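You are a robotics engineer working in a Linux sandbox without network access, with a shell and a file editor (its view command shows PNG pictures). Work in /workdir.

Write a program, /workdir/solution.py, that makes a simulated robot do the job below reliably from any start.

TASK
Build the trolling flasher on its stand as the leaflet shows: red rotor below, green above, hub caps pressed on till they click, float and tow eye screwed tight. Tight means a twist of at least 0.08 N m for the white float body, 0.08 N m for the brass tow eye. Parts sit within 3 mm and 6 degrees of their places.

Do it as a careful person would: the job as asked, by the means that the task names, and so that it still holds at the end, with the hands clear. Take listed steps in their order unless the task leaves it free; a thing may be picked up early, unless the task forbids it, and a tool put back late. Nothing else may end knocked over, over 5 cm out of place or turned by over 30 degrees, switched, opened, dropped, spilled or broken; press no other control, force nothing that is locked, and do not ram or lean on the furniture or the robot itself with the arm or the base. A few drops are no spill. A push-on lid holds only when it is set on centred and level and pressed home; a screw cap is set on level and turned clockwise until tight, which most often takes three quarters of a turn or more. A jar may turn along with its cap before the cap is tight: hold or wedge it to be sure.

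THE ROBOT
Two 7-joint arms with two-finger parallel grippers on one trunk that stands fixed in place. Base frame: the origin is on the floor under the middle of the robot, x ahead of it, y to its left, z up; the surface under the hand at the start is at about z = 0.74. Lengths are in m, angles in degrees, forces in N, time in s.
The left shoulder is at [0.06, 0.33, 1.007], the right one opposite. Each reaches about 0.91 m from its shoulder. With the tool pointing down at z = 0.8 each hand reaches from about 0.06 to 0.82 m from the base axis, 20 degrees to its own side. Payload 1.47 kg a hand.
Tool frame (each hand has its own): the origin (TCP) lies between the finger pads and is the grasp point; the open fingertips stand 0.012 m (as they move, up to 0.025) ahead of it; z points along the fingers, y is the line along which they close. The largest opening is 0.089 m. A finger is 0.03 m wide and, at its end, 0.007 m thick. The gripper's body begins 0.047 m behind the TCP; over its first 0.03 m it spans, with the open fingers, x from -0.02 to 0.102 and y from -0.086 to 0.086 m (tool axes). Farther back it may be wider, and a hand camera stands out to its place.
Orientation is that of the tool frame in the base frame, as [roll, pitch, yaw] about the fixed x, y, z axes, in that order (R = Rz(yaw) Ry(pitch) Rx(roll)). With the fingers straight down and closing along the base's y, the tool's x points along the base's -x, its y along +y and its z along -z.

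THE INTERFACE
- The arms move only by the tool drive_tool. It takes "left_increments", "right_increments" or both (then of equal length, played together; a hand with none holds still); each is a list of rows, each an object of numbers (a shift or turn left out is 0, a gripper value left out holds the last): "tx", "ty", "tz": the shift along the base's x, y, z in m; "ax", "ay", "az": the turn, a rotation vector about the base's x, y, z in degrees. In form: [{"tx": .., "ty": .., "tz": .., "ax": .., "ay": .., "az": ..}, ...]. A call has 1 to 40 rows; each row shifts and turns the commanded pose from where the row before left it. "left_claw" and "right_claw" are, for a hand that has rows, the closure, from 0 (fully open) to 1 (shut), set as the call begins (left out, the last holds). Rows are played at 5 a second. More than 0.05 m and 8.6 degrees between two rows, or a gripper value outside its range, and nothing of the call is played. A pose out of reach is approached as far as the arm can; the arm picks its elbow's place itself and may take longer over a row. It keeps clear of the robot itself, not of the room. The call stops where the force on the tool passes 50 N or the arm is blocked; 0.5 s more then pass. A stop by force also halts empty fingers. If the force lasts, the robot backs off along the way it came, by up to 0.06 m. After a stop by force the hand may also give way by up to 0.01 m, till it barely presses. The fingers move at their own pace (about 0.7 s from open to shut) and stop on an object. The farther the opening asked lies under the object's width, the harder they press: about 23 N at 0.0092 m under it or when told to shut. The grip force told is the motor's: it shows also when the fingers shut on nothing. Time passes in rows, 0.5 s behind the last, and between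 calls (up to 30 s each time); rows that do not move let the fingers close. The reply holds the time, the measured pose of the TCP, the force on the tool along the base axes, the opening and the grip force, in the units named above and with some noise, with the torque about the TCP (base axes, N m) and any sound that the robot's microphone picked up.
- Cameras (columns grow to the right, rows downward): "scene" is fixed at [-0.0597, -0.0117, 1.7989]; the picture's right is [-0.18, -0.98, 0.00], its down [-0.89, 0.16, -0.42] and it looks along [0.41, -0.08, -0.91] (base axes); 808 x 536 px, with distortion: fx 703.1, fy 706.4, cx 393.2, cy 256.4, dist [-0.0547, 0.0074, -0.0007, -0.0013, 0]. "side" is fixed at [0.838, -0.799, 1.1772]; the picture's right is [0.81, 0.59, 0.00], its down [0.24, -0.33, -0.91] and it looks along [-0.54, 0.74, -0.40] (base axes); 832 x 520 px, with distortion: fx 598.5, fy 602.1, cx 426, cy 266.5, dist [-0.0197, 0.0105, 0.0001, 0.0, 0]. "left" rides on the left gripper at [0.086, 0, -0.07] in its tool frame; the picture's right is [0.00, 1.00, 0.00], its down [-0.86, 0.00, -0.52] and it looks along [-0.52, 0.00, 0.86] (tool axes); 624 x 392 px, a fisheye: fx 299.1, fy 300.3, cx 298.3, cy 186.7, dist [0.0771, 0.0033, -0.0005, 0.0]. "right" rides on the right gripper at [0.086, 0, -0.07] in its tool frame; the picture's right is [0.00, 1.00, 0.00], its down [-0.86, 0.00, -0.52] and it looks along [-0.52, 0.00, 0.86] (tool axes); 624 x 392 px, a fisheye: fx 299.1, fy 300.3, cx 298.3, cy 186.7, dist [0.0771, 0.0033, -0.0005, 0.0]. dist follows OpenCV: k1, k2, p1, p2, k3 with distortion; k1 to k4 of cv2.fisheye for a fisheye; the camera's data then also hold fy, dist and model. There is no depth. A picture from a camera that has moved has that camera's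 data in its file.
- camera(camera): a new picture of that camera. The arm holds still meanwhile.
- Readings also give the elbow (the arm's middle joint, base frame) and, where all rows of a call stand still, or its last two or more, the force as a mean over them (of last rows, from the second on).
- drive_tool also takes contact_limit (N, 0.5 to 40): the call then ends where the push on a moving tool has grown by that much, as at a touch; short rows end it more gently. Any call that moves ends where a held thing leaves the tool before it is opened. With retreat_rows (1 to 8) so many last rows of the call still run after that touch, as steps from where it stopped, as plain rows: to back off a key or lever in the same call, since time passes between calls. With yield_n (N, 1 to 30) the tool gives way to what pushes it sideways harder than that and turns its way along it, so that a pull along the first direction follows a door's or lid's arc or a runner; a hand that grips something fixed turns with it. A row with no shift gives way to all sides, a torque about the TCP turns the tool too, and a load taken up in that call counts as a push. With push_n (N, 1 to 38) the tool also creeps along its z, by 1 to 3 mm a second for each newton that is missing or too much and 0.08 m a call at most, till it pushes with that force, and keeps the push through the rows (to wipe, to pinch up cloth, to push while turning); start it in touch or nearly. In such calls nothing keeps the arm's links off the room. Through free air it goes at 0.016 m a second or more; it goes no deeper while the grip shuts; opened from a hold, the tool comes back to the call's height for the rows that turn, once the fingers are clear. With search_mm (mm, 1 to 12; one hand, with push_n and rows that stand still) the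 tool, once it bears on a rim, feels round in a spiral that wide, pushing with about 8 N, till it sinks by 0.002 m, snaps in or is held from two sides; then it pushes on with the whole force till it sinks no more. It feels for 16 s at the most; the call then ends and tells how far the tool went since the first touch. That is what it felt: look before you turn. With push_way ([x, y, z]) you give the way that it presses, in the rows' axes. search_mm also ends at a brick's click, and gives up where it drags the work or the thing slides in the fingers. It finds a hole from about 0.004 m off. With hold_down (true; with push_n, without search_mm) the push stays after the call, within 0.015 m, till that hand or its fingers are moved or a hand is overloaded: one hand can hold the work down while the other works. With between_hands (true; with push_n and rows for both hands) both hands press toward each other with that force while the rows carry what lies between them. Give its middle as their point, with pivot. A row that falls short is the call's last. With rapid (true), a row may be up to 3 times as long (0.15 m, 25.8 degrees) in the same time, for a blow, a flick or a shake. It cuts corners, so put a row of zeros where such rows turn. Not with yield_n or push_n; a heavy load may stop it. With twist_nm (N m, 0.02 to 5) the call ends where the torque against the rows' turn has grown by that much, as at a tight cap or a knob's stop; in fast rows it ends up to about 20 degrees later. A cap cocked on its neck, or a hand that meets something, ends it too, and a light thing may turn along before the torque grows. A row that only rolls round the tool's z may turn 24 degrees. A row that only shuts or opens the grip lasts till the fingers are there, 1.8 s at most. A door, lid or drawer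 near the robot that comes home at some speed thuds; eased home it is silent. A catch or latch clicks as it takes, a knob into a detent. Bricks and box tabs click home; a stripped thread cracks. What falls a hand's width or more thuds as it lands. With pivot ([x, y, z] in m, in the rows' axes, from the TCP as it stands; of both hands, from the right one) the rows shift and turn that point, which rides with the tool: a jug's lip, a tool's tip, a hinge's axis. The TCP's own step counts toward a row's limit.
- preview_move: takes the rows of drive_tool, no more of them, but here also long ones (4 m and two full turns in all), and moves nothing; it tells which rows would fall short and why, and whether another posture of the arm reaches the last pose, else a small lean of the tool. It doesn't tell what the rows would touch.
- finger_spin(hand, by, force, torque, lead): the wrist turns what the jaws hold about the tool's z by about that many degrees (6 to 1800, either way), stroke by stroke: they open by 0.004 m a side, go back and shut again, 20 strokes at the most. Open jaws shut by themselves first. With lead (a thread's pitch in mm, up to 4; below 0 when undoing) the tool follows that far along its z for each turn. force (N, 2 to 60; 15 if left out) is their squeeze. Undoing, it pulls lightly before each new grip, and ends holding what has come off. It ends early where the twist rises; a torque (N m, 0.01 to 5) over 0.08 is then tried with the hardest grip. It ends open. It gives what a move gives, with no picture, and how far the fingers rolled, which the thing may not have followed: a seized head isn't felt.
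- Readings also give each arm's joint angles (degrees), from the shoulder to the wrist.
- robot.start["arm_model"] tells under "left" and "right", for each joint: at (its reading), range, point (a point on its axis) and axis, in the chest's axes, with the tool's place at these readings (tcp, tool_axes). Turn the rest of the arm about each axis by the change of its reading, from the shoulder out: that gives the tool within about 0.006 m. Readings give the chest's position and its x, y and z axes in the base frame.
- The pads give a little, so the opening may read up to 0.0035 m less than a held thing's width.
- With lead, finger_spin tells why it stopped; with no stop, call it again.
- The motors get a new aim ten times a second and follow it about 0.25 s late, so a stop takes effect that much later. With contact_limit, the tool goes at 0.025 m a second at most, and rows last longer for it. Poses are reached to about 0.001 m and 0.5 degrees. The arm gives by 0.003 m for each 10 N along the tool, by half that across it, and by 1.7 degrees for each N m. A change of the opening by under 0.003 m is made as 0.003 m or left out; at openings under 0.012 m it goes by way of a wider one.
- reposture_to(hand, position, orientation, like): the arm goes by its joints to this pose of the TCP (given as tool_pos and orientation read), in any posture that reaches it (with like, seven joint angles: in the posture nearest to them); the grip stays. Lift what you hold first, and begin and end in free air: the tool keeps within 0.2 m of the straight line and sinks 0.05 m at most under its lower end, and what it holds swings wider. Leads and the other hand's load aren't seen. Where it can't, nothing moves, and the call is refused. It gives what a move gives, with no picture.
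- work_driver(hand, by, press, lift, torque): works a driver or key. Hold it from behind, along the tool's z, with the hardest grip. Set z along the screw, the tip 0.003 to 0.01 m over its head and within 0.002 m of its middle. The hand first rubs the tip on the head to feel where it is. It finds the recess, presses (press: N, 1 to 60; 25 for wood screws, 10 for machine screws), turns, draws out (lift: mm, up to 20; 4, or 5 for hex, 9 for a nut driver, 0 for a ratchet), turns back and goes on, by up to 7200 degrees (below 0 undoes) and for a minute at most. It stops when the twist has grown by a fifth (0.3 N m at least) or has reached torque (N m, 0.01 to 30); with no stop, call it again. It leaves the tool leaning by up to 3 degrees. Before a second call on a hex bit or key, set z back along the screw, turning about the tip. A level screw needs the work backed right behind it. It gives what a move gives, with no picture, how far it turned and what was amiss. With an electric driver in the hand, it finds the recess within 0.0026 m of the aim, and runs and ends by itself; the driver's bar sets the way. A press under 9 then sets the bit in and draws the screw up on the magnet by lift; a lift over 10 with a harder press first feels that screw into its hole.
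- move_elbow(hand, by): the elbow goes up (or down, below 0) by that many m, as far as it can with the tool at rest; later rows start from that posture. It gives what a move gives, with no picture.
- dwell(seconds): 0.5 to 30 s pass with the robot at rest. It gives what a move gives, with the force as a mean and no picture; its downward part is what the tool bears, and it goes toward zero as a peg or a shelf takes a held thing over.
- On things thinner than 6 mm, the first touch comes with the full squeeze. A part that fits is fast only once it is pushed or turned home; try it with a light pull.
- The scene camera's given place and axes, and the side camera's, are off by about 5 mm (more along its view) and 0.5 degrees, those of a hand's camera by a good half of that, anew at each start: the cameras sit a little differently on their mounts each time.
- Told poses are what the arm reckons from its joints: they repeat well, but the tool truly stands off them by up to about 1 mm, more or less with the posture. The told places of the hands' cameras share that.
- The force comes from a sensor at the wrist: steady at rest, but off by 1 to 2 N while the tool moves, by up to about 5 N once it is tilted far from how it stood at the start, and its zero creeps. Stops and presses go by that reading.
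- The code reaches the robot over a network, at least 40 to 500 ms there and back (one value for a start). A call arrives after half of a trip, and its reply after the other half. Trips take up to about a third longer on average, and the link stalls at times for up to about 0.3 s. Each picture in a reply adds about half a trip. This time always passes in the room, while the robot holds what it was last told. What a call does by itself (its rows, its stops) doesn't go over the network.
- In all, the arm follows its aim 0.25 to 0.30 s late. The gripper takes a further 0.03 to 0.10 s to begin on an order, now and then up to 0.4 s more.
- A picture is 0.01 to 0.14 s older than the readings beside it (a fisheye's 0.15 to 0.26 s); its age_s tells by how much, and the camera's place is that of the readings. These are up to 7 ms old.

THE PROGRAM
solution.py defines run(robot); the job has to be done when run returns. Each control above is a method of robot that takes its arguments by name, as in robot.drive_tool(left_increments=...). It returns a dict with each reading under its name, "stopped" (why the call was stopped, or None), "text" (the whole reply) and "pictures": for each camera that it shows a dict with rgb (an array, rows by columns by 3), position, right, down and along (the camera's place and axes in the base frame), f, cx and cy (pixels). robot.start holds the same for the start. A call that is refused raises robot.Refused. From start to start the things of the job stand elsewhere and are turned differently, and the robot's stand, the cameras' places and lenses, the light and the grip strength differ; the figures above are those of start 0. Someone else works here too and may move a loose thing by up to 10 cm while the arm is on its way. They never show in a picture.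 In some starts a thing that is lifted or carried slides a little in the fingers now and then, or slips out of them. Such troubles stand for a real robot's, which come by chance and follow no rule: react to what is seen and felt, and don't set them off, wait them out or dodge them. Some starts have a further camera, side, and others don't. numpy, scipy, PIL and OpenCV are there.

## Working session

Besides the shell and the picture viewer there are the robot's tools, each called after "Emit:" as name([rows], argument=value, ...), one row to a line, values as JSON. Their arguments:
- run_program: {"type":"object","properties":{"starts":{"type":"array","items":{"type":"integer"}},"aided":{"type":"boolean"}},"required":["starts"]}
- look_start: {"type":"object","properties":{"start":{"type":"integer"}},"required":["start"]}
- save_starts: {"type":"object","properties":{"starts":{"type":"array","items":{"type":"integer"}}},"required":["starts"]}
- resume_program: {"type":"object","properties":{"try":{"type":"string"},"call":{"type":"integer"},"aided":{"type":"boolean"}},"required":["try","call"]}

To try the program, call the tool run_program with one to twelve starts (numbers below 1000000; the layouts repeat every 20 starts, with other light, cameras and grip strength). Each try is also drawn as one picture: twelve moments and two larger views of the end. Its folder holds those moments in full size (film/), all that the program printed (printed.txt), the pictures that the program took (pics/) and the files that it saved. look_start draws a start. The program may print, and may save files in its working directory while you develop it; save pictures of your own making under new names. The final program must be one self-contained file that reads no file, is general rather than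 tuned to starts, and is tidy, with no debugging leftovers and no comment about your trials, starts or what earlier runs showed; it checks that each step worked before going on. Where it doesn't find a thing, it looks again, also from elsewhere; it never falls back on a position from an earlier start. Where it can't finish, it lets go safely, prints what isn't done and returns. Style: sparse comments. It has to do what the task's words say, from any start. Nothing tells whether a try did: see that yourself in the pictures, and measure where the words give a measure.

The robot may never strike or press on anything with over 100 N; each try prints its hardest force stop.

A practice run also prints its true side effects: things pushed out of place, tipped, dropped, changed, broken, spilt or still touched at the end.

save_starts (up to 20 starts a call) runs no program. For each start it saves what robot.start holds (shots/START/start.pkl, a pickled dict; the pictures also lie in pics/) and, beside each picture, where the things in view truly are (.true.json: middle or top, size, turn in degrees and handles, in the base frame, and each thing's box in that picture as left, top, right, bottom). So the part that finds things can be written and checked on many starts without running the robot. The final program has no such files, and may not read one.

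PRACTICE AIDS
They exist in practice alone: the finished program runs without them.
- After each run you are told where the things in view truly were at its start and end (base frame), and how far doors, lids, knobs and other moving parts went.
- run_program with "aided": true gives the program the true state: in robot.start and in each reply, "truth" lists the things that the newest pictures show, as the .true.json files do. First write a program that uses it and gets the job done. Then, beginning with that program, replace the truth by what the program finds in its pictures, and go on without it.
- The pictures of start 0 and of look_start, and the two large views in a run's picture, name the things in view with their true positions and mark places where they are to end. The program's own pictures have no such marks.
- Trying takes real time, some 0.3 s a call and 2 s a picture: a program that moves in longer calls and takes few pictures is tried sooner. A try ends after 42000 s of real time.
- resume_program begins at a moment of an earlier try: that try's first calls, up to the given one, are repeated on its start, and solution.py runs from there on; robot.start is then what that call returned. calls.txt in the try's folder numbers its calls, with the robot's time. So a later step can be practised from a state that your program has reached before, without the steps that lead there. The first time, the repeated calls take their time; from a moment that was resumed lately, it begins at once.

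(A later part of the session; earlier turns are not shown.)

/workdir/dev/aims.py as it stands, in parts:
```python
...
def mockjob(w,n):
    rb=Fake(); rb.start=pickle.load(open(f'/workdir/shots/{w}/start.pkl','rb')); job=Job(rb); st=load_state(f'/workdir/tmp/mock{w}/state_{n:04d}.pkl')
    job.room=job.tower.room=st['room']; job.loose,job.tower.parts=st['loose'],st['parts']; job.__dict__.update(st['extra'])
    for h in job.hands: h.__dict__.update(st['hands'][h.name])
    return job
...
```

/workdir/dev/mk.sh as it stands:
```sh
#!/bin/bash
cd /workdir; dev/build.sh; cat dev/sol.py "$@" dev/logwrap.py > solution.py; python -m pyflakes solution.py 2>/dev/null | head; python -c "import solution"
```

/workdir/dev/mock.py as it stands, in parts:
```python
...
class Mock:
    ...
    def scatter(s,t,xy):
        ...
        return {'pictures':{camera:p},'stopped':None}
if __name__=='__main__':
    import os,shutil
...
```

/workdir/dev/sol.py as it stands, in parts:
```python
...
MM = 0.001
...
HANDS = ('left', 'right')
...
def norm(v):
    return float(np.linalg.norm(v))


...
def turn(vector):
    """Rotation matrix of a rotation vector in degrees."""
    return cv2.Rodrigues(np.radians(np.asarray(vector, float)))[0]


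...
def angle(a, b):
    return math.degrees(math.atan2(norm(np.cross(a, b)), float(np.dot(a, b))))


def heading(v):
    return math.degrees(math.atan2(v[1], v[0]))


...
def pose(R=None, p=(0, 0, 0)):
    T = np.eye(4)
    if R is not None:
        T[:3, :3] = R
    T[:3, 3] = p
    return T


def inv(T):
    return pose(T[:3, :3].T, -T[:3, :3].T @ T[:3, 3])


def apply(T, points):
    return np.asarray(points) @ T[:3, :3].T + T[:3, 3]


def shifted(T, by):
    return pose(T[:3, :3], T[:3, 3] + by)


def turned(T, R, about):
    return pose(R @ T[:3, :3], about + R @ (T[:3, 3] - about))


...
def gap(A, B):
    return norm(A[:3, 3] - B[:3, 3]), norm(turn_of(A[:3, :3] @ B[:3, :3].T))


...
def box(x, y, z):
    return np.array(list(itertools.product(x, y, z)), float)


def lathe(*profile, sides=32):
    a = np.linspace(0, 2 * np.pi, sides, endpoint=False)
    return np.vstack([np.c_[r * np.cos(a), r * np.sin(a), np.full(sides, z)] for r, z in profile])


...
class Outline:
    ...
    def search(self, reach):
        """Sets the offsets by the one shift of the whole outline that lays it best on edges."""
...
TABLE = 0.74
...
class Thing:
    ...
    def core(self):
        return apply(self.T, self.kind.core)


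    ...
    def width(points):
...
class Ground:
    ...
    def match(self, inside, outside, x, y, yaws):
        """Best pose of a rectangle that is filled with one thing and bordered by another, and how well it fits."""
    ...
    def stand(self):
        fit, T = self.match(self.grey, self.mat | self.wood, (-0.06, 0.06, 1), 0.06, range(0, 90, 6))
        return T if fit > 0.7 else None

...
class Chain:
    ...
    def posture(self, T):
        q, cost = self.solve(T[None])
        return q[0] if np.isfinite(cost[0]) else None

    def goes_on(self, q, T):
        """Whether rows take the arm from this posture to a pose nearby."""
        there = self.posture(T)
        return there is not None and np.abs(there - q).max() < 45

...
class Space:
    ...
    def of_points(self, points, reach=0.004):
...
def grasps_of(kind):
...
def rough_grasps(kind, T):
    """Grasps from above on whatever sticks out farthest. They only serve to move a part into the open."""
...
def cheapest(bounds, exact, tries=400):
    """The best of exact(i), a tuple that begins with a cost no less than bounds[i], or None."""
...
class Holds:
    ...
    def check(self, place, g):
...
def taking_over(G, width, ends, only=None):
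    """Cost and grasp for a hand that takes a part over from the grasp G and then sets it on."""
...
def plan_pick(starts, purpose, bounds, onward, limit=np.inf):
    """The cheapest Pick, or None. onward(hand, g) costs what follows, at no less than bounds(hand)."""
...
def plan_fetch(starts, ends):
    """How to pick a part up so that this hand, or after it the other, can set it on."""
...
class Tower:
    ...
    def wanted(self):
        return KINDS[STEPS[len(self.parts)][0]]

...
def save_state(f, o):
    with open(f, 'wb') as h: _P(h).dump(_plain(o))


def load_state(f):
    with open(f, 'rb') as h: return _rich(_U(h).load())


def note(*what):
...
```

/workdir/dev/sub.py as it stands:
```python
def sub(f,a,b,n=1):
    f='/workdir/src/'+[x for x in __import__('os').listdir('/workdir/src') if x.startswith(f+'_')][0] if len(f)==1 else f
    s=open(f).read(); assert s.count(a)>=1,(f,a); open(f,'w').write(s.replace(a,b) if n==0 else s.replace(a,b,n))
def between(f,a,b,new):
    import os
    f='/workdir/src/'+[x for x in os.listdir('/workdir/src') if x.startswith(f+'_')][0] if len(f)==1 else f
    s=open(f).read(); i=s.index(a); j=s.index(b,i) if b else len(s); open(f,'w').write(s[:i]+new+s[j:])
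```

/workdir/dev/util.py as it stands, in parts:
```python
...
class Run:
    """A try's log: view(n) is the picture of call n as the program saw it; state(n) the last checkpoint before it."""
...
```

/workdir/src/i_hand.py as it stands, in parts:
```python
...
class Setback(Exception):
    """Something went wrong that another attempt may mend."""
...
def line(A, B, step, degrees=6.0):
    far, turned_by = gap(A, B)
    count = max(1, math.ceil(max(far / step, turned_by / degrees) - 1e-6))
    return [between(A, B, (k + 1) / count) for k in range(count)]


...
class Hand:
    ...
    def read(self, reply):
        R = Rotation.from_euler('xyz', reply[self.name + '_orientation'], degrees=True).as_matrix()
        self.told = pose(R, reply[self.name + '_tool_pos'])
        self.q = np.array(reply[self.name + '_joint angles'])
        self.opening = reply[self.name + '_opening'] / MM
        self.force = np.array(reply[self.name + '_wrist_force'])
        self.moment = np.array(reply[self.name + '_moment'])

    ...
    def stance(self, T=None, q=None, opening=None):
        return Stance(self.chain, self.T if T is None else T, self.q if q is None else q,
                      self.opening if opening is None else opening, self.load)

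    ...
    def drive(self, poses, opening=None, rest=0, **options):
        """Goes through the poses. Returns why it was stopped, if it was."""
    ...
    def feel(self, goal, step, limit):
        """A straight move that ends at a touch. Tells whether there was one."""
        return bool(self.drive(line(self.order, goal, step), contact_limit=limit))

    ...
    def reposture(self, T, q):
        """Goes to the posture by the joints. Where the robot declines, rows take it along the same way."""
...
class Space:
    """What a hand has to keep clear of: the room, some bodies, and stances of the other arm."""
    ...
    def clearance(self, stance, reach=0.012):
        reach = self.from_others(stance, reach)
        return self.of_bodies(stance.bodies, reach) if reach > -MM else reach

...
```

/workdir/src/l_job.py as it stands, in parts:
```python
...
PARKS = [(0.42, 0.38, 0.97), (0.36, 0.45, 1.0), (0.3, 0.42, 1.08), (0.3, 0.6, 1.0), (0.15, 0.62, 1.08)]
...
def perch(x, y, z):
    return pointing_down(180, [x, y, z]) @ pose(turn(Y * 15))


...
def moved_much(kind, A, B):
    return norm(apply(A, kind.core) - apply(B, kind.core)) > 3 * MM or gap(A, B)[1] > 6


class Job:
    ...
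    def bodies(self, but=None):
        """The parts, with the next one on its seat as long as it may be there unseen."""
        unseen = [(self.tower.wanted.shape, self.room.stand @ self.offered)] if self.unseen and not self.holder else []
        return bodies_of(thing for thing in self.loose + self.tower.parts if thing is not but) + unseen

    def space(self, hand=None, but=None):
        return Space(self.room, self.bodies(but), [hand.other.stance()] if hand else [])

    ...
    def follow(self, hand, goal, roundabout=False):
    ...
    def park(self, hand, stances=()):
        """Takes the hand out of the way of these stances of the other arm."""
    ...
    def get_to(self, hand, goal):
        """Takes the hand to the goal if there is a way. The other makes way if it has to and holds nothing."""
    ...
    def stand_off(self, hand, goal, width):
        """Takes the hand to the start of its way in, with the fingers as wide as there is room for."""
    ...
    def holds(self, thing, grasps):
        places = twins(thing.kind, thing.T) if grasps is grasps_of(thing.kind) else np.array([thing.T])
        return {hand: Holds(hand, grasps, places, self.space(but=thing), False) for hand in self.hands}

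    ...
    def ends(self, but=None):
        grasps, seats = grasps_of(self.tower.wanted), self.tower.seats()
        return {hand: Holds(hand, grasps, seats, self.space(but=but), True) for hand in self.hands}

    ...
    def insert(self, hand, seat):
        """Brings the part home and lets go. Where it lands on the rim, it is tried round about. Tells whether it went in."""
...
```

```bash
cd /workdir && cat > tmp/ed.py <<'EOF'
import sys
sys.path.insert(0,'/workdir/dev')
from sub import sub,between
sub('l', "        hand.drive([start], width + 2 * gape, rest=1)\n", "        hand.drive(line(hand.order, start, 0.02, 8), width + 2 * gape, rest=1)\n")
sub('l', """        if moved_much(kind, giver.T @ giver.grip, before) and taking_over(inv(giver.grip), giver.width, ends[taker], g) is None:
            raise Setback(f'the {kind.name} has slid in the fingers')
        T = shifted(T, offsets[0])
""", """        T = shifted(T, offsets[0])
        if moved_much(kind, giver.T @ giver.grip, before):
            if taking_over(inv(giver.grip), giver.width, ends[taker], g) is None:
                raise Setback(f'the {kind.name} has slid in the fingers')
            self.stand_off(taker, T @ grasps.T[g], grasps.width[g])
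""")
sub('i', """    def route(self, hand, goal, roundabout=False):
""", """    def way_out(self, hand):
        \"\"\"The roomiest way, aside and then up, for a hand that is hemmed in.\"\"\"
        best, found = -np.inf, []
        if self.clearance(hand.stance(), 0.03) < 0.025:
            for far, yaw in [(0, 0), *itertools.product((0.03, 0.06, 0.1), range(0, 360, 30))]:
                aside = shifted(hand.T, far * turn(Z * yaw) @ X)
                above, room = shifted(aside, Z * 0.07), 0.008
                if hand.chain.goes_on(hand.q, aside) and hand.chain.goes_on(hand.q, above):
                    for T in line(hand.T, aside, 0.01) + line(aside, above, 0.01):
                        room = self.clearance(hand.stance(T), room) if room > best else room
                    if room > best + 0.3 * MM:
                        best, found = room, [aside, above]
        return found

    def route(self, hand, goal, roundabout=False):
""")
between('l', "    def park(self, hand, stances=()):", "    def get_to(self", """    def park(self, hand, stances=()):
        \"\"\"Takes the hand out of the way of these stances of the other arm.\"\"\"
        for attempt in range(3):
            for T in self.space(hand).way_out(hand) if attempt == 2 else ():
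                note('way out', hand.name, (T - hand.T)[:3, 3])
                hand.feel(T, 0.005, 5)
            for x, y, z in PARKS:
                goal = perch(x, y * hand.side, z)
                q = hand.chain.posture(goal)
                if q is not None and Space(self.room, self.bodies(), stances).clearance(hand.stance(goal, q), 0.03) > 0.025:
                    if gap(hand.T, goal)[0] < 0.01 or self.follow(hand, goal, attempt > 0):
                        return

""")
EOF
python tmp/ed.py; dev/build.sh; sed -n '/def park/,/def get_to/p' src/l_job.py | tail -5; cat > tmp/b2.py <<'EOF'
import sys; sys.path[:0]=['/workdir/dev']
from aims import *
for w,n in ((3,164),(7,486),(9,246),(10,442)):
    job=mockjob(w,n); h=job.holder; sp=job.space(h); t=time.process_time(); way=sp.way_out(h)
    P=[h.T]+way
    print(w,[((T-h.T)[:3,3]/MM).round() for T in way],[round(float(sp.clearance(h.stance(S))/MM),1) for A,B in zip(P,P[1:]) for S in line(A,B,0.012)],round(time.process_time()-t,1))
EOF
python tmp/b2.py; cat src/c_parts.py
```

```text
                if q is not None and Space(self.room, self.bodies(), stances).clearance(hand.stance(goal, q), 0.03) > 0.025:
                    if gap(hand.T, goal)[0] < 0.01 or self.follow(hand, goal, attempt > 0):
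                        return

    def get_to(self, hand, goal):
3 [array([50., 87.,  0.]), array([50., 87., 70.])] [8.2, 7.6, 7.4, 9.0, 8.8, 12.0, 12.0, 12.0, 12.0, 12.0, 12.0, 8.9, 10.8, 12.0, 12.0] 0.5
7 [array([-60.,   0.,   0.]), array([-60.,   0.,  70.])] [9.0, 10.1, 10.6, 10.8, 10.0, 8.1, 7.1, 8.0, 12.0, 12.0, 12.0] 0.6
9 [array([30.,  0.,  0.]), array([30.,  0., 70.])] [12.0, 12.0, 12.0, 12.0, 12.0, 10.6, 12.0, 12.0, 12.0] 0.3
10 [array([52., 30.,  0.]), array([52., 30., 70.])] [9.4, 11.3, 11.9, 12.0, 12.0, 12.0, 10.8, 8.1, 12.0, 12.0, 12.0] 0.4
RED, GREEN, PINK, GOLD, ORANGE, PALE, GREY, WOOD, MAT, HOLE = range(10)
HOLE_RADIUS = 17 * MM


def bore(radius, height):
    return [(lathe((radius, height), sides=16), Z), (lathe((radius, 0), sides=16), -Z)]


def vane_shape(colour):
    x = np.array([11, 16, 23, 31, 40, 49, 58, 67, 75, 82.0])
    w = np.array([6.8, 9.65, 12.5, 14.4, 15.3, 14.9, 13.15, 10.1, 5.6, 0.3])
    leaf = np.vstack([np.c_[x, side * w, np.full(len(x), z)] for side in (-1, 1) for z in (-0.5, 0.5)])
    leaf = leaf @ turn(X * (30 if colour == RED else -30)).T + [0, 0, 5.5]
    peg = np.vstack([box((-4, 4), (-4, 4), (-9, 0)), oblong((-3, 3), (-3, 3), -10)])
    return Shape([(box((-7.5, 11), (-6, 6), (0, 11)), colour), (peg, colour), (leaf, PALE)])


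def hub_shape(colour):
    holes = [(oblong((12.9, 21.1), (-4.1, 4.1), z) @ turn(Z * 90 * k).T, side)
             for k in range(4) for z, side in ((11.7, Z), (0, -Z))]
    return Shape([(lathe((28.2, 0), (28.2, 11.7), sides=64), colour), (lathe((7.3, 11.7), (7.3, 24)), colour)],
                 holes + bore(3.2, 24), spacing=2)


def cap_shape(colour):
    return Shape([(lathe((23.5, 0), (23.5, 1.5), sides=64), colour), (lathe((8.7, 1.5), (8.7, 10.3)), colour)],
                 bore(2.6, 10.3), spacing=2)


def eye_shape():
    outline = ((6.4, 7.6), (13, 14.9), (11.7, 26.1), (7.2, 29.7))
    plate = np.array([(side * w, y, z) for w, z in outline for side in (-1, 1) for y in (-2, 2)])
    holes = [(lathe((3.6, 2), sides=16) @ turn(X * side * -90).T + [0, 0, 21.5], side * Y) for side in (-1, 1)]
    return Shape([(lathe((7, 0), (7, 8)), GOLD), (plate, GOLD)], holes + [(lathe((2.4, 0), sides=12), -Z)])


def pins(*places):
    return [(box((x - 2, x + 2), (y - 2, y + 2), (12, 17)), WOOD) for x, y in places]


def finger_tip(opening):
    """How far (mm) the fingertips stand ahead of the tool's origin."""
    return math.sqrt(55 ** 2 - (opening / 2 - 8.98) ** 2) - 30.04


@functools.lru_cache(64)
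def finger_shape(opening):
    tip, solids = finger_tip(opening), []
    for side in (-1, 1):
        a, b, c, d = side * (opening / 2 + np.array([0, 2.4, 7.2, 14]))
        for half, y, end in ((14.7, (a, b), tip - 1.2), (15, (b, c), tip)):
            solids.append((np.vstack([box((-half, half), y, (tip - 40, end - 1.5)), box((-13.3, 13.3), y, (end,))]), GREY))
        solids.append((box((-7, 7), (c, d), (tip - 40, tip - 11)), GREY))
    return Shape(solids)


@functools.lru_cache(64)
def link_shape(opening):
    """The links behind the fingers, and the gripper's housing."""
    tip, half = finger_tip(opening), opening / 2
    swung = math.atan2(half - 8.98, tip + 30.04) - math.atan2(35.5, 42)
    elbow = np.array([35, -91]) + np.array([[52, 20], [40, -2]]) @ turn(Z * -math.degrees(swung))[:2, :2].T
    link = [(half + 3, tip - 40), (half + 16, tip - 38), (half + 34, tip - 58), (14, -76), (35, -98), *elbow]
    solids = [np.array([(x, side * y, z) for y, z in link for x in (-15, 15)]) for side in (-1, 1)]
    return Shape([(vertices, GREY) for vertices in solids + [box((-22, 32), (-53, 53), (-110, -47))]], spacing=6)


def gripper(T, opening):
    opening = max(0, round(opening * 2) / 2)
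    return [(finger_shape(opening), T), (link_shape(opening), T), (WRIST, T)]


WRIST = Shape([(vertices, GREY) for vertices in (
    lathe((45, -290), (45, -100), sides=12), box((-57, -22), (-18, 18), (-122, -85)), box((69, 104), (-16, 16), (-93, -57)),
    np.vstack([box((30, 45), (-7, 7), (-132, -118)), box((78, 92), (-7, 7), (-90, -76))]))], spacing=8)
BEAD = Shape([(lathe((6, 0), (7.4, 1.5), (7.4, 10.5), (6, 12)), PINK)], bore(3.6, 12), spacing=1.2)
KEEL = Shape([(box((-18, 18), (-6, 6), (0, 32)), GOLD), (lathe((2.35, 32), (2.35, 85.8), (1.4, 87), sides=16), PALE)])
FLOAT = Shape([(lathe((8, 0), (8, 7.4)), GOLD), (lathe((8.3, 7.4), (15, 15), (15, 21)), PALE),
               (lathe((15, 21), (15, 29)), ORANGE), (lathe((15, 29), (15, 35), (7.3, 44)), PALE),
               (lathe((2.35, 44), (2.35, 109.8), (1.4, 111), sides=16), PALE)])
EYE = eye_shape()
STAND = Shape([(box((-60, 60), (-60, 60), (0, 12)), GREY), (box((-28.1, 28.1), (-15.4, 15.4), (12, 31.7)), PALE)],
              [(oblong((-18.2, 18.2), (-6.2, 6.2), 31.7), Z)], spacing=3)
BOARD = [(box((-115, 115), (-130, 130), (0, 12)), WOOD), (box((18, 42), (-120, 120), (12, 24)), WOOD)]
TRAY = Shape(BOARD + pins((-80, 95), (-80, 45), (-25, 82)), spacing=5)
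KEEL_TRAY = Shape(BOARD + pins((-80, -45), (-80, -95)) + [(box((-45, -15), (-108, -52), (12, 24)), WOOD)], spacing=5)
RACK_SEATS = [pose(None, np.array([30, y, 24]) * MM) for y in (-93, -31, 31, 93)]
KEEL_SEAT = pose(turn(Z * 90), np.array([-30, -80, 13]) * MM)
SLOT = Shape([(box((-20, 20), (-8, 8), (0, 22)), HOLE)], spacing=10)
SLOT_PLACES = {KEEL_TRAY: KEEL_SEAT, STAND: pose(None, Z * 16 * MM)}
```

```bash
cd /workdir && cat > tmp/mc1.py <<'EOF'
import sys; sys.path[:0]=['/workdir/dev']
from aims import *
from mock import Mock
import copy, io, contextlib
seed=int(sys.argv[1]); rng=np.random.default_rng(seed)
def setup(w,stage):
    m=Mock(w,int(rng.integers(1e6))); job=Job(m); job.room=job.tower.room=m.room
    for h in job.hands: T=perch(0.42,0.38*h.side,0.97); h.reposture(T,h.chain.posture(T))
    for k in range(stage):
        seats=job.tower.seats(); S=seats[rng.integers(len(seats))]
        if job.tower.wanted.sort=='hub': S=S@pose(turn(Z*rng.uniform(0,90)))
        job.tower.parts.append(Thing(job.tower.wanted,S,'built'))
    kind=job.tower.wanted; t=next(t for t in m.things if t.kind is kind); m.things=[t]+job.tower.parts
    a=rng.uniform(0,6.28); r=rng.uniform(0.03,0.11)
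    with contextlib.redirect_stdout(io.StringIO()): m.scatter(t,m.room.stand[:2,3]+r*np.array([np.cos(a),np.sin(a)]))
    job.loose=[t]; return m,job,t
if __name__=='__main__':
  for i in range(int(sys.argv[2])):
    w=int(rng.integers(20)); stage=int(rng.choice([4,5,6,7,8,9,10,11,12,13,14,15,16,17])); m,job,t=setup(w,stage); kind=t.kind; t0=time.process_time()
    res='fetch' if plan_fetch(job.holds(t,grasps_of(kind)),job.ends()) else None
    for rough in (0,1):
        if not res:
            g=rough_grasps(kind,t.T) if rough else grasps_of(kind)
            if plan_pick(job.holds(t,g),'move',lambda h:0,lambda h,g:(0,)): res='rough' if rough else 'move'
    P=apply(t.T,t.shape.cloud); d=np.linalg.norm(P[:,:2]-m.room.stand[:2,3],axis=1)/MM
    print(w,stage,kind.sort,'r',round(norm((t.core-m.room.stand[:3,3])[:2])/MM),'far',round(d.max()),'z',round((t.core[2]-TABLE)/MM),'tilt',round(angle(t.T[:3,2],Z)),res,round(time.process_time()-t0,1),flush=True)
    if not res: save_state(f'/workdir/tmp/hem/{seed}_{i}.pkl',dict(w=w,room=job.room,parts=job.tower.parts,loose=job.loose))
EOF
mkdir -p tmp/hem; export OMP_NUM_THREADS=1; (timeout 500 python tmp/mc1.py 1 70 > tmp/mc_a.txt 2>&1 & timeout 500 python tmp/mc1.py 2 70 > tmp/mc_b.txt 2>&1; wait); cat tmp/mc_a.txt tmp/mc_b.txt | awk '{c[$3" "$12]++} END{for(k in c) print k,c[k]}' | sort; cat tmp/mc_a.txt tmp/mc_b.txt | grep None | sort -k3,3 -k5,5n
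```

```text
bead None 9
bead fetch 10
bead rough 1
cap None 10
cap fetch 8
cap move 3
eye None 6
float fetch 3
hub None 6
hub fetch 7
vane None 23
vane fetch 26
vane move 3
vane rough 11
19 16 bead r 37 far 45 z 18 tilt 0 None 9.4
10 16 bead r 38 far 45 z 18 tilt 0 None 9.1
14 9 bead r 41 far 49 z 18 tilt 0 None 28.8
17 9 bead r 43 far 50 z 18 tilt 0 None 21.0
8 16 bead r 49 far 56 z 18 tilt 0 None 37.2
5 9 bead r 72 far 81 z 7 tilt 90 None 7.9
2 9 bead r 74 far 81 z 19 tilt 90 None 16.3
7 9 bead r 77 far 85 z 6 tilt 0 None 11.0
8 9 bead r 92 far 101 z 7 tilt 90 None 19.2
0 7 cap r 43 far 66 z 20 tilt 180 None 6.9
10 7 cap r 49 far 72 z 20 tilt 180 None 11.9
16 7 cap r 50 far 73 z 20 tilt 180 None 11.5
4 7 cap r 51 far 74 z 14 tilt 0 None 10.2
3 7 cap r 58 far 82 z 14 tilt 0 None 15.6
9 7 cap r 58 far 81 z 14 tilt 0 None 15.5
5 15 cap r 63 far 87 z 20 tilt 180 None 18.6
8 7 cap r 63 far 86 z 20 tilt 180 None 21.8
11 15 cap r 88 far 111 z 2 tilt 0 None 8.8
11 15 cap r 88 far 112 z 8 tilt 180 None 5.8
4 17 eye r 51 far 64 z 29 tilt 0 None 4.2
11 17 eye r 52 far 67 z 17 tilt 103 None 4.8
16 17 eye r 63 far 77 z 17 tilt 103 None 7.5
13 17 eye r 66 far 76 z 29 tilt 0 None 8.1
8 17 eye r 77 far 90 z 17 tilt 0 None 8.5
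7 17 eye r 91 far 104 z 5 tilt 103 None 3.9
7 10 hub r 56 far 84 z 29 tilt 180 None 9.0
11 10 hub r 59 far 87 z 19 tilt 0 None 13.6
16 10 hub r 61 far 90 z 29 tilt 180 None 10.2
0 10 hub r 68 far 96 z 19 tilt 0 None 13.4
17 10 hub r 71 far 99 z 19 tilt 0 None 12.7
10 10 hub r 91 far 119 z 17 tilt 180 None 7.6
9 11 vane r 32 far 103 z 27 tilt 20 None 3.1
6 13 vane r 40 far 79 z 27 tilt 74 None 9.3
19 14 vane r 42 far 83 z 27 tilt 20 None 9.3
11 11 vane r 48 far 75 z 27 tilt 20 None 9.0
16 11 vane r 52 far 82 z 27 tilt 20 None 9.4
5 12 vane r 52 far 69 z 27 tilt 20 None 10.8
10 14 vane r 58 far 80 z 27 tilt 74 None 5.2
9 6 vane r 58 far 73 z 31 tilt 74 None 4.4
1 6 vane r 60 far 71 z 32 tilt 20 None 4.8
16 12 vane r 61 far 91 z 27 tilt 20 None 11.5
5 14 vane r 62 far 74 z 27 tilt 20 None 10.3
1 13 vane r 65 far 77 z 27 tilt 20 None 10.9
5 13 vane r 65 far 78 z 27 tilt 74 None 5.0
9 12 vane r 67 far 80 z 27 tilt 74 None 5.5
13 6 vane r 69 far 104 z 32 tilt 20 None 7.8
5 14 vane r 71 far 83 z 27 tilt 74 None 5.4
13 12 vane r 72 far 83 z 27 tilt 20 None 9.4
14 11 vane r 73 far 86 z 27 tilt 74 None 6.7
16 11 vane r 75 far 87 z 27 tilt 74 None 7.7
19 13 vane r 81 far 98 z 15 tilt 74 None 8.4
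2 12 vane r 82 far 144 z 15 tilt 20 None 9.7
17 14 vane r 89 far 100 z 27 tilt 20 None 10.0
15 12 vane r 90 far 102 z 27 tilt 20 None 8.8
```

```bash
cd /workdir && cat > tmp/s2.py <<'EOF'
import sys,re,glob; sys.path[:0]=['/workdir/dev']
from util import *
for d in sorted(glob.glob('runs/01[1-9]*')):
    R=Run(d[5:]); L=open(d+'/notes.txt').read().split('\n'); stand=None; shut=None
    for i,l in enumerate(L):
        m=re.match(r'\[(\d+) t(\d+).*?\] (.*)',l)
        if not m: continue
        n,t,x=int(m[1]),int(m[2]),m[3]
        if x.startswith('survey') and stand is None: stand=np.array(re.findall(r'\[(.*?)\]',x)[0].split(),float)
        if x.startswith('shut'): shut=(n,t)
        if 'SETBACK' in x and 'slipped' in x:
            name,args,rep,_=R.L[n]; h=args.get('hand') or next((h for h in HANDS if h+'_increments' in args),None)
            hs=[h for h in HANDS if rep[h+'_opening']<0.003] or [h]; h2=hs[0]
            p=np.array(rep[h2+'_tool_pos']); 
            nxt=next((y for y in L[i:] if '] survey' in y),''); kind=re.search(r'the (.*) slipped',x)[1]
            found=[np.array(eval(c))[:2]/1000 for c in re.findall(r"\('"+kind+r"', (\[.*?\])",nxt)]
            near=min(found,key=lambda c:norm(c-p[:2])) if found else None
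            print(d[5:],n,kind,'dt',t-shut[1],'calls',n-shut[0],name,'hand r',round(norm(p[:2]-stand)/MM),'z',round(p[2],2),'| nearest found r',near is not None and round(norm(near-stand)/MM),'from hand',near is not None and round(norm(near-p[:2])/MM))
EOF
python tmp/s2.py
```

```text
011_start4 45 keel dt 3 calls 3 drive_tool hand r 223 z 0.86 | nearest found r 219 from hand 5
012_start0 603 green vane dt 10 calls 5 reposture_to hand r 93 z 1.0 | nearest found r 348 from hand 434
012_start13 151 red vane dt 2 calls 2 reposture_to hand r 263 z 0.82 | nearest found r 274 from hand 11
012_start13 249 red vane dt 5 calls 3 reposture_to hand r 382 z 0.84 | nearest found r 158 from hand 225
012_start13 375 float dt 1 calls 2 drive_tool hand r 225 z 0.81 | nearest found r 216 from hand 80
012_start4 228 red vane dt 9 calls 5 drive_tool hand r 288 z 0.81 | nearest found r 329 from hand 43
012_start4 1028 eye dt 4 calls 2 reposture_to hand r 235 z 0.87 | nearest found r 291 from hand 58
012_start7 299 red vane dt 10 calls 6 reposture_to hand r 202 z 0.87 | nearest found r 202 from hand 6
012_start7 774 bead dt 3 calls 2 reposture_to hand r 98 z 0.95 | nearest found r 126 from hand 44
012_start7 858 green hub dt 6 calls 4 reposture_to hand r 99 z 0.97 | nearest found r 142 from hand 100
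012_start7 1001 green vane dt 2 calls 2 reposture_to hand r 187 z 0.82 | nearest found r 234 from hand 62
012_start7 1273 bead dt 19 calls 13 reposture_to hand r 314 z 0.81 | nearest found r 315 from hand 6
012_start7 1451 eye dt 141 calls 50 reposture_to hand r 256 z 0.86 | nearest found r False from hand False
013_start5 137 red vane dt 2 calls 2 drive_tool hand r 128 z 0.82 | nearest found r 153 from hand 40
013_start5 248 red vane dt 5 calls 3 drive_tool hand r 409 z 0.93 | nearest found r 504 from hand 98
013_start8 601 green vane dt 6 calls 3 drive_tool hand r 463 z 0.78 | nearest found r 417 from hand 47
013_start8 679 green vane dt 1 calls 1 drive_tool hand r 405 z 0.79 | nearest found r 417 from hand 28
013_start8 717 green vane dt 4 calls 2 reposture_to hand r 351 z 0.8 | nearest found r 394 from hand 43
```

```bash
cd /workdir && cat > tmp/mc2.py <<'EOF'
import sys,glob; sys.path[:0]=['/workdir/dev']
from aims import *
from mock import Mock
import sol
def load(f):
    st=load_state(f); m=Mock(st['w']); job=Job(m); job.room=job.tower.room=st['room']; job.tower.parts=st['parts']; job.loose=st['loose']
    for h in job.hands: T=perch(0.42,0.38*h.side,0.97); h.reposture(T,h.chain.posture(T))
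    return m,job,job.loose[0]
PALM=np.vstack([box((-22,32),(-53,0,53),(-47,-80,-110)),box((-15,15),(-45,45),(-33,)),lathe((45,-130),(45,-170),(45,-220),(45,-280),sides=6),box((-57,104),(-16,16),(-60,-90))])*MM
if __name__=='__main__':
  for f in sorted(glob.glob('tmp/hem/*.pkl'))[int(sys.argv[1])::2]:
    m,job,t=load(f); g=grasps_of(t.kind); H=job.holds(t,g); out=[]; t0=time.process_time()
    for h,ho in H.items():
        idx=np.argwhere(np.isfinite(ho.bounds)); T=ho.places[idx[:,0]]@g.T[idx[:,1]]
        P=PALM@T[:,:3,:3].transpose(0,2,1)+T[:,None,:3,3]
        ok=idx[ho.space.of_points(P).min(1)>2*MM] if len(idx) else []
        n=0; first=None
        for k in np.random.default_rng(0).permutation(len(ok))[:300]:
            r=ho.check(*ok[k])
            if r: n+=1; first=ho.places[ok[k][0]]@g.T[ok[k][1]]
        out.append((len(idx),len(ok),n,first is not None and round(angle(first[:3,2],-Z))))
    d=t.core-job.room.stand[:3,3]
    print(f[8:-4],len(job.tower.parts),t.kind.sort,'r',round(norm(d[:2])/MM),'az',round(heading(d)),out,round(time.process_time()-t0),flush=True)
EOF
export OMP_NUM_THREADS=1; (timeout 560 python tmp/mc2.py 0 > tmp/mc_a.txt 2>&1 & timeout 560 python tmp/mc2.py 1 > tmp/mc_b.txt 2>&1; wait); cat tmp/mc_a.txt tmp/mc_b.txt | sort -k3,3 -k5,5n | sed 's/False/-/g'
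```

```text
1_55 16 bead r 37 az 25 [(488, 0, 0, -), (328, 0, 0, -)] 0
1_35 16 bead r 38 az -170 [(424, 4, 0, -), (418, 4, 0, -)] 0
2_36 9 bead r 41 az -141 [(4508, 558, 0, -), (4668, 592, 0, -)] 1
1_45 9 bead r 43 az 1 [(2804, 284, 0, -), (3156, 506, 0, -)] 1
2_19 16 bead r 49 az -103 [(6024, 432, 0, -), (5902, 488, 0, -)] 2
1_3 9 bead r 72 az 14 [(64, 12, 0, -), (120, 16, 0, -)] 0
2_34 9 bead r 74 az -54 [(17244, 5424, 3, 15), (9236, 3856, 0, -)] 2
2_2 9 bead r 77 az -28 [(976, 324, 0, -), (1186, 340, 0, -)] 1
1_58 9 bead r 92 az -101 [(7308, 2904, 2, 45), (8064, 2904, 2, 45)] 2
1_66 7 cap r 43 az -24 [(599, 182, 0, -), (1000, 282, 0, -)] 1
2_8 7 cap r 49 az -83 [(1552, 457, 0, -), (1598, 526, 0, -)] 1
2_0 7 cap r 50 az 80 [(1410, 265, 0, -), (1360, 220, 0, -)] 1
2_28 7 cap r 51 az -172 [(1378, 390, 0, -), (1454, 371, 0, -)] 1
2_21 7 cap r 58 az -10 [(1792, 252, 0, -), (1807, 299, 0, -)] 1
2_24 7 cap r 58 az -24 [(1994, 688, 0, -), (1964, 773, 0, -)] 1
1_24 15 cap r 63 az 78 [(2427, 539, 0, -), (2054, 353, 0, -)] 1
2_52 7 cap r 63 az -31 [(2992, 1119, 0, -), (2890, 1135, 0, -)] 1
1_30 15 cap r 88 az -20 [(728, 188, 0, -), (726, 184, 0, -)] 1
2_23 15 cap r 88 az 26 [(767, 234, 0, -), (728, 220, 0, -)] 1
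2_44 17 eye r 51 az -135 [(2595, 720, 0, -), (1048, 298, 0, -)] 1
1_54 17 eye r 52 az 65 [(56, 0, 0, -), (48, 0, 0, -)] 0
2_57 17 eye r 63 az -82 [(752, 262, 0, -), (1060, 342, 0, -)] 2
2_6 17 eye r 66 az 36 [(4030, 1090, 8, 60), (3468, 736, 0, -)] 2
1_61 17 eye r 77 az -24 [(2331, 442, 7, 30), (2860, 602, 36, 60)] 2
2_18 17 eye r 91 az -31 [(82, 18, 0, -), (134, 22, 0, -)] 0
2_10 10 hub r 56 az 51 [(8746, 2808, 2, 60), (6964, 2153, 0, -)] 2
2_15 10 hub r 59 az 99 [(3855, 1308, 0, -), (3623, 1185, 0, -)] 1
2_14 10 hub r 61 az -111 [(8075, 1948, 10, 30), (8561, 2415, 14, 60)] 2
2_51 10 hub r 68 az -173 [(6393, 2383, 40, 45), (6206, 2144, 32, 60)] 2
1_4 10 hub r 71 az -177 [(6960, 3116, 8, 30), (6861, 3048, 20, 60)] 2
2_7 10 hub r 91 az 176 [(7571, 3782, 118, 45), (8129, 4186, 110, 15)] 4
2_54 11 vane r 32 az -97 [(285, 8, 0, -), (158, 1, 0, -)] 0
1_23 13 vane r 40 az 56 [(420, 31, 0, -), (202, 31, 0, -)] 0
2_12 14 vane r 42 az -155 [(872, 374, 0, -), (1078, 438, 0, -)] 1
1_62 11 vane r 48 az 14 [(1670, 893, 0, -), (2012, 942, 0, -)] 1
2_20 12 vane r 52 az 89 [(2150, 1248, 0, -), (1112, 620, 0, -)] 1
2_26 11 vane r 52 az 101 [(1468, 339, 0, -), (1710, 340, 0, -)] 1
1_46 14 vane r 58 az -106 [(540, 38, 0, -), (546, 28, 0, -)] 0
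2_42 6 vane r 58 az 175 [(584, 243, 0, -), (1750, 153, 1, 62)] 1
1_56 6 vane r 60 az -146 [(2480, 1616, 9, 44), (2370, 1641, 22, 42)] 1
2_17 12 vane r 61 az -132 [(1902, 1499, 0, -), (2051, 1513, 0, -)] 1
1_14 14 vane r 62 az -64 [(749, 70, 0, -), (1230, 185, 0, -)] 1
1_40 13 vane r 65 az 21 [(930, 3, 0, -), (592, 107, 0, -)] 0
1_8 13 vane r 65 az -83 [(1426, 368, 0, -), (2026, 408, 0, -)] 1
1_47 12 vane r 67 az 119 [(727, 11, 0, -), (688, 0, 0, -)] 0
1_16 6 vane r 69 az 104 [(2086, 1317, 20, 51), (1746, 1448, 11, 51)] 1
1_11 14 vane r 71 az 115 [(892, 4, 1, 74), (1520, 1, 0, -)] 0
1_41 12 vane r 72 az 130 [(2016, 1390, 0, -), (1275, 957, 0, -)] 1
2_1 11 vane r 73 az -6 [(270, 4, 0, -), (264, 7, 0, -)] 0
1_67 11 vane r 75 az 24 [(504, 5, 0, -), (341, 6, 0, -)] 0
2_41 13 vane r 81 az 37 [(310, 0, 0, -), (164, 0, 0, -)] 0
1_53 12 vane r 82 az -5 [(860, 89, 0, -), (1160, 246, 0, -)] 1
1_13 14 vane r 89 az 66 [(2361, 825, 9, 32), (1614, 640, 6, 41)] 1
2_4 12 vane r 90 az -154 [(2466, 1000, 36, 59), (1623, 790, 7, 41)] 2
```

```bash
cd /workdir && cat > tmp/ed.py <<'EOF'
import sys
sys.path.insert(0,'/workdir/dev')
from sub import sub,between
sub('j', "found = cheapest(np.where(least < limit, least, np.inf), exact)", "found = cheapest(np.where(least < limit, least, np.inf), exact, 4000 if purpose == 'move' else 400)")
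EOF
python tmp/ed.py; dev/mk.sh; cat > tmp/mc3.py <<'EOF'
import sys,glob; sys.path[:0]=['/workdir/dev','/workdir/tmp']
from mc2 import *
def plan(job,t):
    for rough in (0,1):
        g=rough_grasps(t.kind,t.T) if rough else grasps_of(t.kind)
        if plan_pick(job.holds(t,g),'move',lambda h:0,lambda h,g:(0,)): return 'rough' if rough else 'move'
for f in sorted(glob.glob('tmp/hem/*.pkl')):
    m,job,t=load(f); t0=time.process_time(); a=plan(job,t); t1=time.process_time()-t0; b=[]
    if not a:
        base=[p.T for p in job.tower.parts]
        for s in (22,45,67):
            for p,T in zip(job.tower.parts,base):
                if p.kind.sort=='vane': p.T=turned(T,turn(Z*s),job.room.stand[:3,3])
            b.append(plan(job,t))
    d=t.core-job.room.stand[:3,3]
    print(f[8:-4],len(job.tower.parts),t.kind.sort,'r',round(norm(d[:2])/MM),'az',round(heading(d)),a,round(t1),b,flush=True)
EOF
export OMP_NUM_THREADS=1; python dev/mock.py 10; nohup nice python tmp/mc3.py > tmp/mc_c.txt 2>&1 &
cat > tmp/bg.sh <<'EOF'
#!/bin/bash
cd /workdir; export OMP_NUM_THREADS=1
for w in $(seq 0 19); do SLIP=0.012 SLIDE=0.03 MOVE=0.005 SEED=${1:-2} nice -n 19 timeout 1200 python dev/mock.py $w; cp tmp/mock$w/notes.txt tmp/tr_notes$w.txt; done > tmp/all_trouble.txt 2>&1
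EOF
nohup tmp/bg.sh 2 > /dev/null 2>&1 &
cp -r src tmp/src_c10
```

```text
start 10 The flasher is built.
  sim 808 calls 532 pics 129 twists [np.float64(0.15), np.float64(0.13)] cpu 84
```

Emit:
run_program(starts=[104,107,113,119,100])

```text
start 104: the program ran to its end; ended at 1526 s after 741 calls; force stops 0; side effects: none; picture: runs/015_start104/film.png
truly, at the start (base frame, m): rigging stand middle [0.506, -0.059, 0.756], turned -137.0 degrees; yellow keel weight middle [0.46, 0.16, 0.797], turned -90.0 degrees; pink spacer bead middle [0.39, 0.35, 0.758], turned -27.0 degrees; pink spacer bead middle [0.432, 0.113, 0.758], turned -72.0 degrees; pink spacer bead middle [0.448, -0.264, 0.758], turned 2.0 degrees; red rotor hub middle [0.506, 0.395, 0.758], turned 107.0 degrees; red leaf vane middle [0.538, 0.139, 0.764], turned -121.0 degrees; red leaf vane middle [0.557, 0.271, 0.766], turned 0.0 degrees; red leaf vane middle [0.385, 0.423, 0.75], turned 121.0 degrees; red leaf vane middle [0.452, 0.068, 0.75], turned 135.0 degrees; green rotor hub middle [0.437, -0.339, 0.764], turned -150.0 degrees; green leaf vane middle [0.557, -0.207, 0.766], turned 0.0 degrees; green leaf vane middle [0.557, -0.269, 0.766], turned 0.0 degrees; green leaf vane middle [0.393, -0.486, 0.746], turned -149.0 degrees; green leaf vane middle [0.501, -0.448, 0.758], turned -55.0 degrees; red hub cap middle [0.44, 0.254, 0.757], turned -90.0 degrees
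truly, at the end (base frame, m): rigging stand middle [0.506, -0.059, 0.756], turned -137.0 degrees; yellow keel weight middle [0.506, -0.059, 0.799], turned 42.0 degrees; pink spacer bead middle [0.506, -0.059, 0.794], turned -81.0 degrees; pink spacer bead middle [0.506, -0.059, 0.887], turned 112.0 degrees; pink spacer bead middle [0.506, -0.059, 0.934], turned 15.0 degrees; red rotor hub middle [0.506, -0.059, 0.812], turned -47.0 degrees; red leaf vane middle [0.467, -0.096, 0.814], turned -136.0 degrees; red leaf vane middle [0.545, -0.023, 0.814], turned 43.0 degrees; red leaf vane middle [0.543, -0.099, 0.814], turned -47.0 degrees; red leaf vane middle [0.47, -0.02, 0.814], turned 133.0 degrees; green rotor hub middle [0.506, -0.059, 0.905], turned -45.0 degrees; green leaf vane middle [0.543, -0.097, 0.906], turned -47.0 degrees; green leaf vane middle [0.544, -0.021, 0.906], turned 45.0 degrees; green leaf vane middle [0.468, -0.021, 0.906], turned 136.0 degrees; green leaf vane middle [0.468, -0.096, 0.906], turned -135.0 degrees; red hub cap middle [0.506, -0.059, 0.83], turned -134.0 degrees
The flasher is built.
cpu 167 calls 741 MB 374

start 107: the program ran to its end; ended at 1197 s after 689 calls; force stops 0; side effects: none; picture: runs/015_start107/film.png
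truly, at the start (base frame, m): rigging stand middle [0.42, -0.02, 0.756], turned 173.0 degrees; yellow keel weight middle [0.436, 0.049, 0.758], turned -74.0 degrees; pink spacer bead middle [0.463, 0.407, 0.746], turned 119.0 degrees; pink spacer bead middle [0.325, 0.078, 0.747], turned 21.0 degrees; pink spacer bead middle [0.31, -0.205, 0.758], turned -90.0 degrees; red rotor hub middle [0.318, 0.331, 0.764], turned -14.0 degrees; red leaf vane middle [0.289, 0.425, 0.75], turned 92.0 degrees; red leaf vane middle [0.457, 0.271, 0.766], turned 0.0 degrees; red leaf vane middle [0.457, 0.209, 0.766], turned 0.0 degrees; red leaf vane middle [0.342, 0.133, 0.759], turned 85.0 degrees; green rotor hub middle [0.292, -0.415, 0.764], turned 170.0 degrees; green leaf vane middle [0.457, -0.207, 0.766], turned 0.0 degrees; green leaf vane middle [0.457, -0.269, 0.766], turned 0.0 degrees; green leaf vane middle [0.457, -0.331, 0.766], turned 0.0 degrees; green leaf vane middle [0.524, -0.398, 0.758], turned 38.0 degrees; red hub cap middle [0.34, 0.254, 0.757], turned -90.0 degrees
truly, at the end (base frame, m): rigging stand middle [0.42, -0.02, 0.756], turned 173.0 degrees; yellow keel weight middle [0.42, -0.02, 0.799], turned -9.0 degrees; pink spacer bead middle [0.421, -0.02, 0.794], turned -168.0 degrees; pink spacer bead middle [0.421, -0.02, 0.887], turned 150.0 degrees; pink spacer bead middle [0.42, -0.02, 0.934], turned -128.0 degrees; red rotor hub middle [0.421, -0.02, 0.812], turned -4.0 degrees; red leaf vane middle [0.425, 0.033, 0.814], turned 86.0 degrees; red leaf vane middle [0.474, -0.024, 0.814], turned -4.0 degrees; red leaf vane middle [0.367, -0.017, 0.814], turned 176.0 degrees; red leaf vane middle [0.418, -0.074, 0.814], turned -93.0 degrees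; green rotor hub middle [0.42, -0.02, 0.905], turned 83.0 degrees; green leaf vane middle [0.473, -0.026, 0.907], turned -7.0 degrees; green leaf vane middle [0.413, -0.073, 0.907], turned -97.0 degrees; green leaf vane middle [0.367, -0.014, 0.906], turned 174.0 degrees; green leaf vane middle [0.427, 0.033, 0.907], turned 83.0 degrees; red hub cap middle [0.421, -0.02, 0.83], turned 4.0 degrees
The flasher is built.
cpu 160 calls 689 MB 366

start 113: the program ran to its end; ended at 1242 s after 769 calls; force stops 0; side effects: none; picture: runs/015_start113/film.png
truly, at the start (base frame, m): rigging stand middle [0.455, -0.002, 0.756], turned -90.0 degrees; yellow keel weight middle [0.353, 0.078, 0.783], turned -49.0 degrees; pink spacer bead middle [0.424, 0.39, 0.746], turned 8.0 degrees; pink spacer bead middle [0.31, 0.145, 0.758], turned -90.0 degrees; pink spacer bead middle [0.31, -0.205, 0.758], turned -90.0 degrees; red rotor hub middle [0.267, 0.211, 0.762], turned -12.0 degrees; red leaf vane middle [0.457, 0.333, 0.766], turned 0.0 degrees; red leaf vane middle [0.457, 0.271, 0.766], turned 0.0 degrees; red leaf vane middle [0.457, 0.209, 0.766], turned 0.0 degrees; red leaf vane middle [0.458, 0.101, 0.75], turned -3.0 degrees; green rotor hub middle [0.256, -0.441, 0.759], turned 45.0 degrees; green leaf vane middle [0.457, -0.207, 0.766], turned 0.0 degrees; green leaf vane middle [0.457, -0.269, 0.766], turned 0.0 degrees; green leaf vane middle [0.508, -0.365, 0.765], turned -175.0 degrees; green leaf vane middle [0.343, -0.4, 0.762], turned -89.0 degrees; red hub cap middle [0.34, 0.254, 0.757], turned -90.0 degrees
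truly, at the end (base frame, m): rigging stand middle [0.455, -0.002, 0.756], turned -90.0 degrees; yellow keel weight middle [0.455, -0.002, 0.799], turned -91.0 degrees; pink spacer bead middle [0.454, -0.002, 0.887], turned -111.0 degrees; pink spacer bead middle [0.455, -0.002, 0.934], turned -4.0 degrees; red rotor hub middle [0.455, -0.002, 0.812], turned 3.0 degrees; red leaf vane middle [0.509, 0.001, 0.814], turned 3.0 degrees; red leaf vane middle [0.402, -0.004, 0.814], turned -178.0 degrees; red leaf vane middle [0.453, 0.052, 0.814], turned 92.0 degrees; red leaf vane middle [0.458, -0.055, 0.814], turned -87.0 degrees; green rotor hub middle [0.455, -0.002, 0.905], turned -3.0 degrees; green leaf vane middle [0.452, -0.056, 0.907], turned -93.0 degrees; green leaf vane middle [0.508, -0.005, 0.906], turned -3.0 degrees; green leaf vane middle [0.457, 0.051, 0.907], turned 87.0 degrees; green leaf vane middle [0.401, 0.0, 0.907], turned 178.0 degrees; red hub cap middle [0.455, -0.002, 0.83], turned -72.0 degrees; green hub cap middle [0.455, -0.002, 0.922], turned 8.0 degrees
The flasher is built.
cpu 142 calls 769 MB 331

start 119: the program ran to its end; ended at 1471 s after 727 calls; force stops 0; side effects: none; picture: runs/015_start119/film.png
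truly, at the start (base frame, m): rigging stand middle [0.415, 0.058, 0.756], turned 42.0 degrees; yellow keel weight middle [0.36, 0.26, 0.797], turned -90.0 degrees; pink spacer bead middle [0.398, 0.479, 0.746], turned 91.0 degrees; pink spacer bead middle [0.33, 0.195, 0.747], turned -175.0 degrees; pink spacer bead middle [0.31, -0.105, 0.758], turned -90.0 degrees; red rotor hub middle [0.333, 0.46, 0.764], turned 173.0 degrees; red leaf vane middle [0.522, 0.495, 0.752], turned 53.0 degrees; red leaf vane middle [0.456, 0.371, 0.766], turned 0.0 degrees; red leaf vane middle [0.456, 0.309, 0.766], turned 0.0 degrees; red leaf vane middle [0.456, 0.247, 0.766], turned 0.0 degrees; green rotor hub middle [0.249, -0.232, 0.758], turned 135.0 degrees; green leaf vane middle [0.267, -0.124, 0.751], turned 91.0 degrees; green leaf vane middle [0.445, -0.154, 0.772], turned -175.0 degrees; green leaf vane middle [0.429, -0.271, 0.765], turned -122.0 degrees; green leaf vane middle [0.244, -0.346, 0.75], turned -176.0 degrees; red hub cap middle [0.34, 0.354, 0.757], turned -90.0 degrees
truly, at the end (base frame, m): rigging stand middle [0.415, 0.058, 0.756], turned 42.0 degrees; yellow keel weight middle [0.415, 0.058, 0.799], turned 41.0 degrees; pink spacer bead middle [0.415, 0.058, 0.794], turned -161.0 degrees; pink spacer bead middle [0.415, 0.057, 0.934], turned 133.0 degrees; red rotor hub middle [0.415, 0.058, 0.812], turned 55.0 degrees; red leaf vane middle [0.385, 0.014, 0.814], turned -125.0 degrees; red leaf vane middle [0.46, 0.027, 0.814], turned -35.0 degrees; red leaf vane middle [0.446, 0.102, 0.814], turned 55.0 degrees; red leaf vane middle [0.371, 0.089, 0.814], turned 145.0 degrees; green rotor hub middle [0.415, 0.058, 0.905], turned 139.0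 degrees; green leaf vane middle [0.379, 0.018, 0.907], turned -132.0 degrees; green leaf vane middle [0.45, 0.099, 0.907], turned 49.0 degrees; green leaf vane middle [0.375, 0.093, 0.907], turned 139.0 degrees; green leaf vane middle [0.455, 0.023, 0.907], turned -41.0 degrees; red hub cap middle [0.415, 0.058, 0.83], turned 122.0 degrees; green hub cap middle [0.415, 0.058, 0.922], turned 50.0 degrees
The flasher is built.
cpu 158 calls 727 MB 336

start 100: the program ran to its end; ended at 1259 s after 692 calls; force stops 0; side effects: none; picture: runs/015_start100/film.png
truly, at the start (base frame, m): rigging stand middle [0.43, -0.062, 0.756], turned -123.0 degrees; yellow keel weight middle [0.36, 0.11, 0.797], turned -90.0 degrees; pink spacer bead middle [0.465, 0.258, 0.758], turned 100.0 degrees; pink spacer bead middle [0.315, 0.073, 0.758], turned -104.0 degrees; pink spacer bead middle [0.267, -0.313, 0.746], turned -74.0 degrees; red rotor hub middle [0.266, 0.24, 0.762], turned 7.0 degrees; red leaf vane middle [0.435, 0.364, 0.751], turned 10.0 degrees; red leaf vane middle [0.457, 0.221, 0.766], turned 0.0 degrees; red leaf vane middle [0.457, 0.159, 0.766], turned 0.0 degrees; red leaf vane middle [0.457, 0.097, 0.766], turned 0.0 degrees; green rotor hub middle [0.25, -0.373, 0.752], turned 136.0 degrees; green leaf vane middle [0.461, -0.251, 0.766], turned 0.0 degrees; green leaf vane middle [0.421, -0.487, 0.751], turned -180.0 degrees; green leaf vane middle [0.32, -0.426, 0.762], turned -116.0 degrees; green leaf vane middle [0.534, -0.437, 0.752], turned 0.0 degrees; red hub cap middle [0.34, 0.204, 0.757], turned -90.0 degrees
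truly, at the end (base frame, m): rigging stand middle [0.43, -0.062, 0.756], turned -123.0 degrees; yellow keel weight middle [0.43, -0.062, 0.799], turned -124.0 degrees; pink spacer bead middle [0.43, -0.062, 0.934], turned -129.0 degrees; pink spacer bead middle [0.43, -0.062, 0.887], turned 171.0 degrees; pink spacer bead middle [0.43, -0.063, 0.794], turned -84.0 degrees; red rotor hub middle [0.43, -0.063, 0.812], turned 52.0 degrees; red leaf vane middle [0.472, -0.097, 0.814], turned -39.0 degrees; red leaf vane middle [0.464, -0.022, 0.814], turned 51.0 degrees; red leaf vane middle [0.397, -0.106, 0.814], turned -128.0 degrees; red leaf vane middle [0.388, -0.03, 0.814], turned 142.0 degrees; green rotor hub middle [0.43, -0.062, 0.905], turned 145.0 degrees; green leaf vane middle [0.472, -0.095, 0.907], turned -39.0 degrees; green leaf vane middle [0.399, -0.106, 0.906], turned -125.0 degrees; green leaf vane middle [0.46, -0.018, 0.906], turned 55.0 degrees; green leaf vane middle [0.385, -0.032, 0.906], turned 146.0 degrees; red hub cap middle [0.43, -0.063, 0.83], turned 125.0 degrees
The flasher is built.
cpu 135 calls 692 MB 329
```

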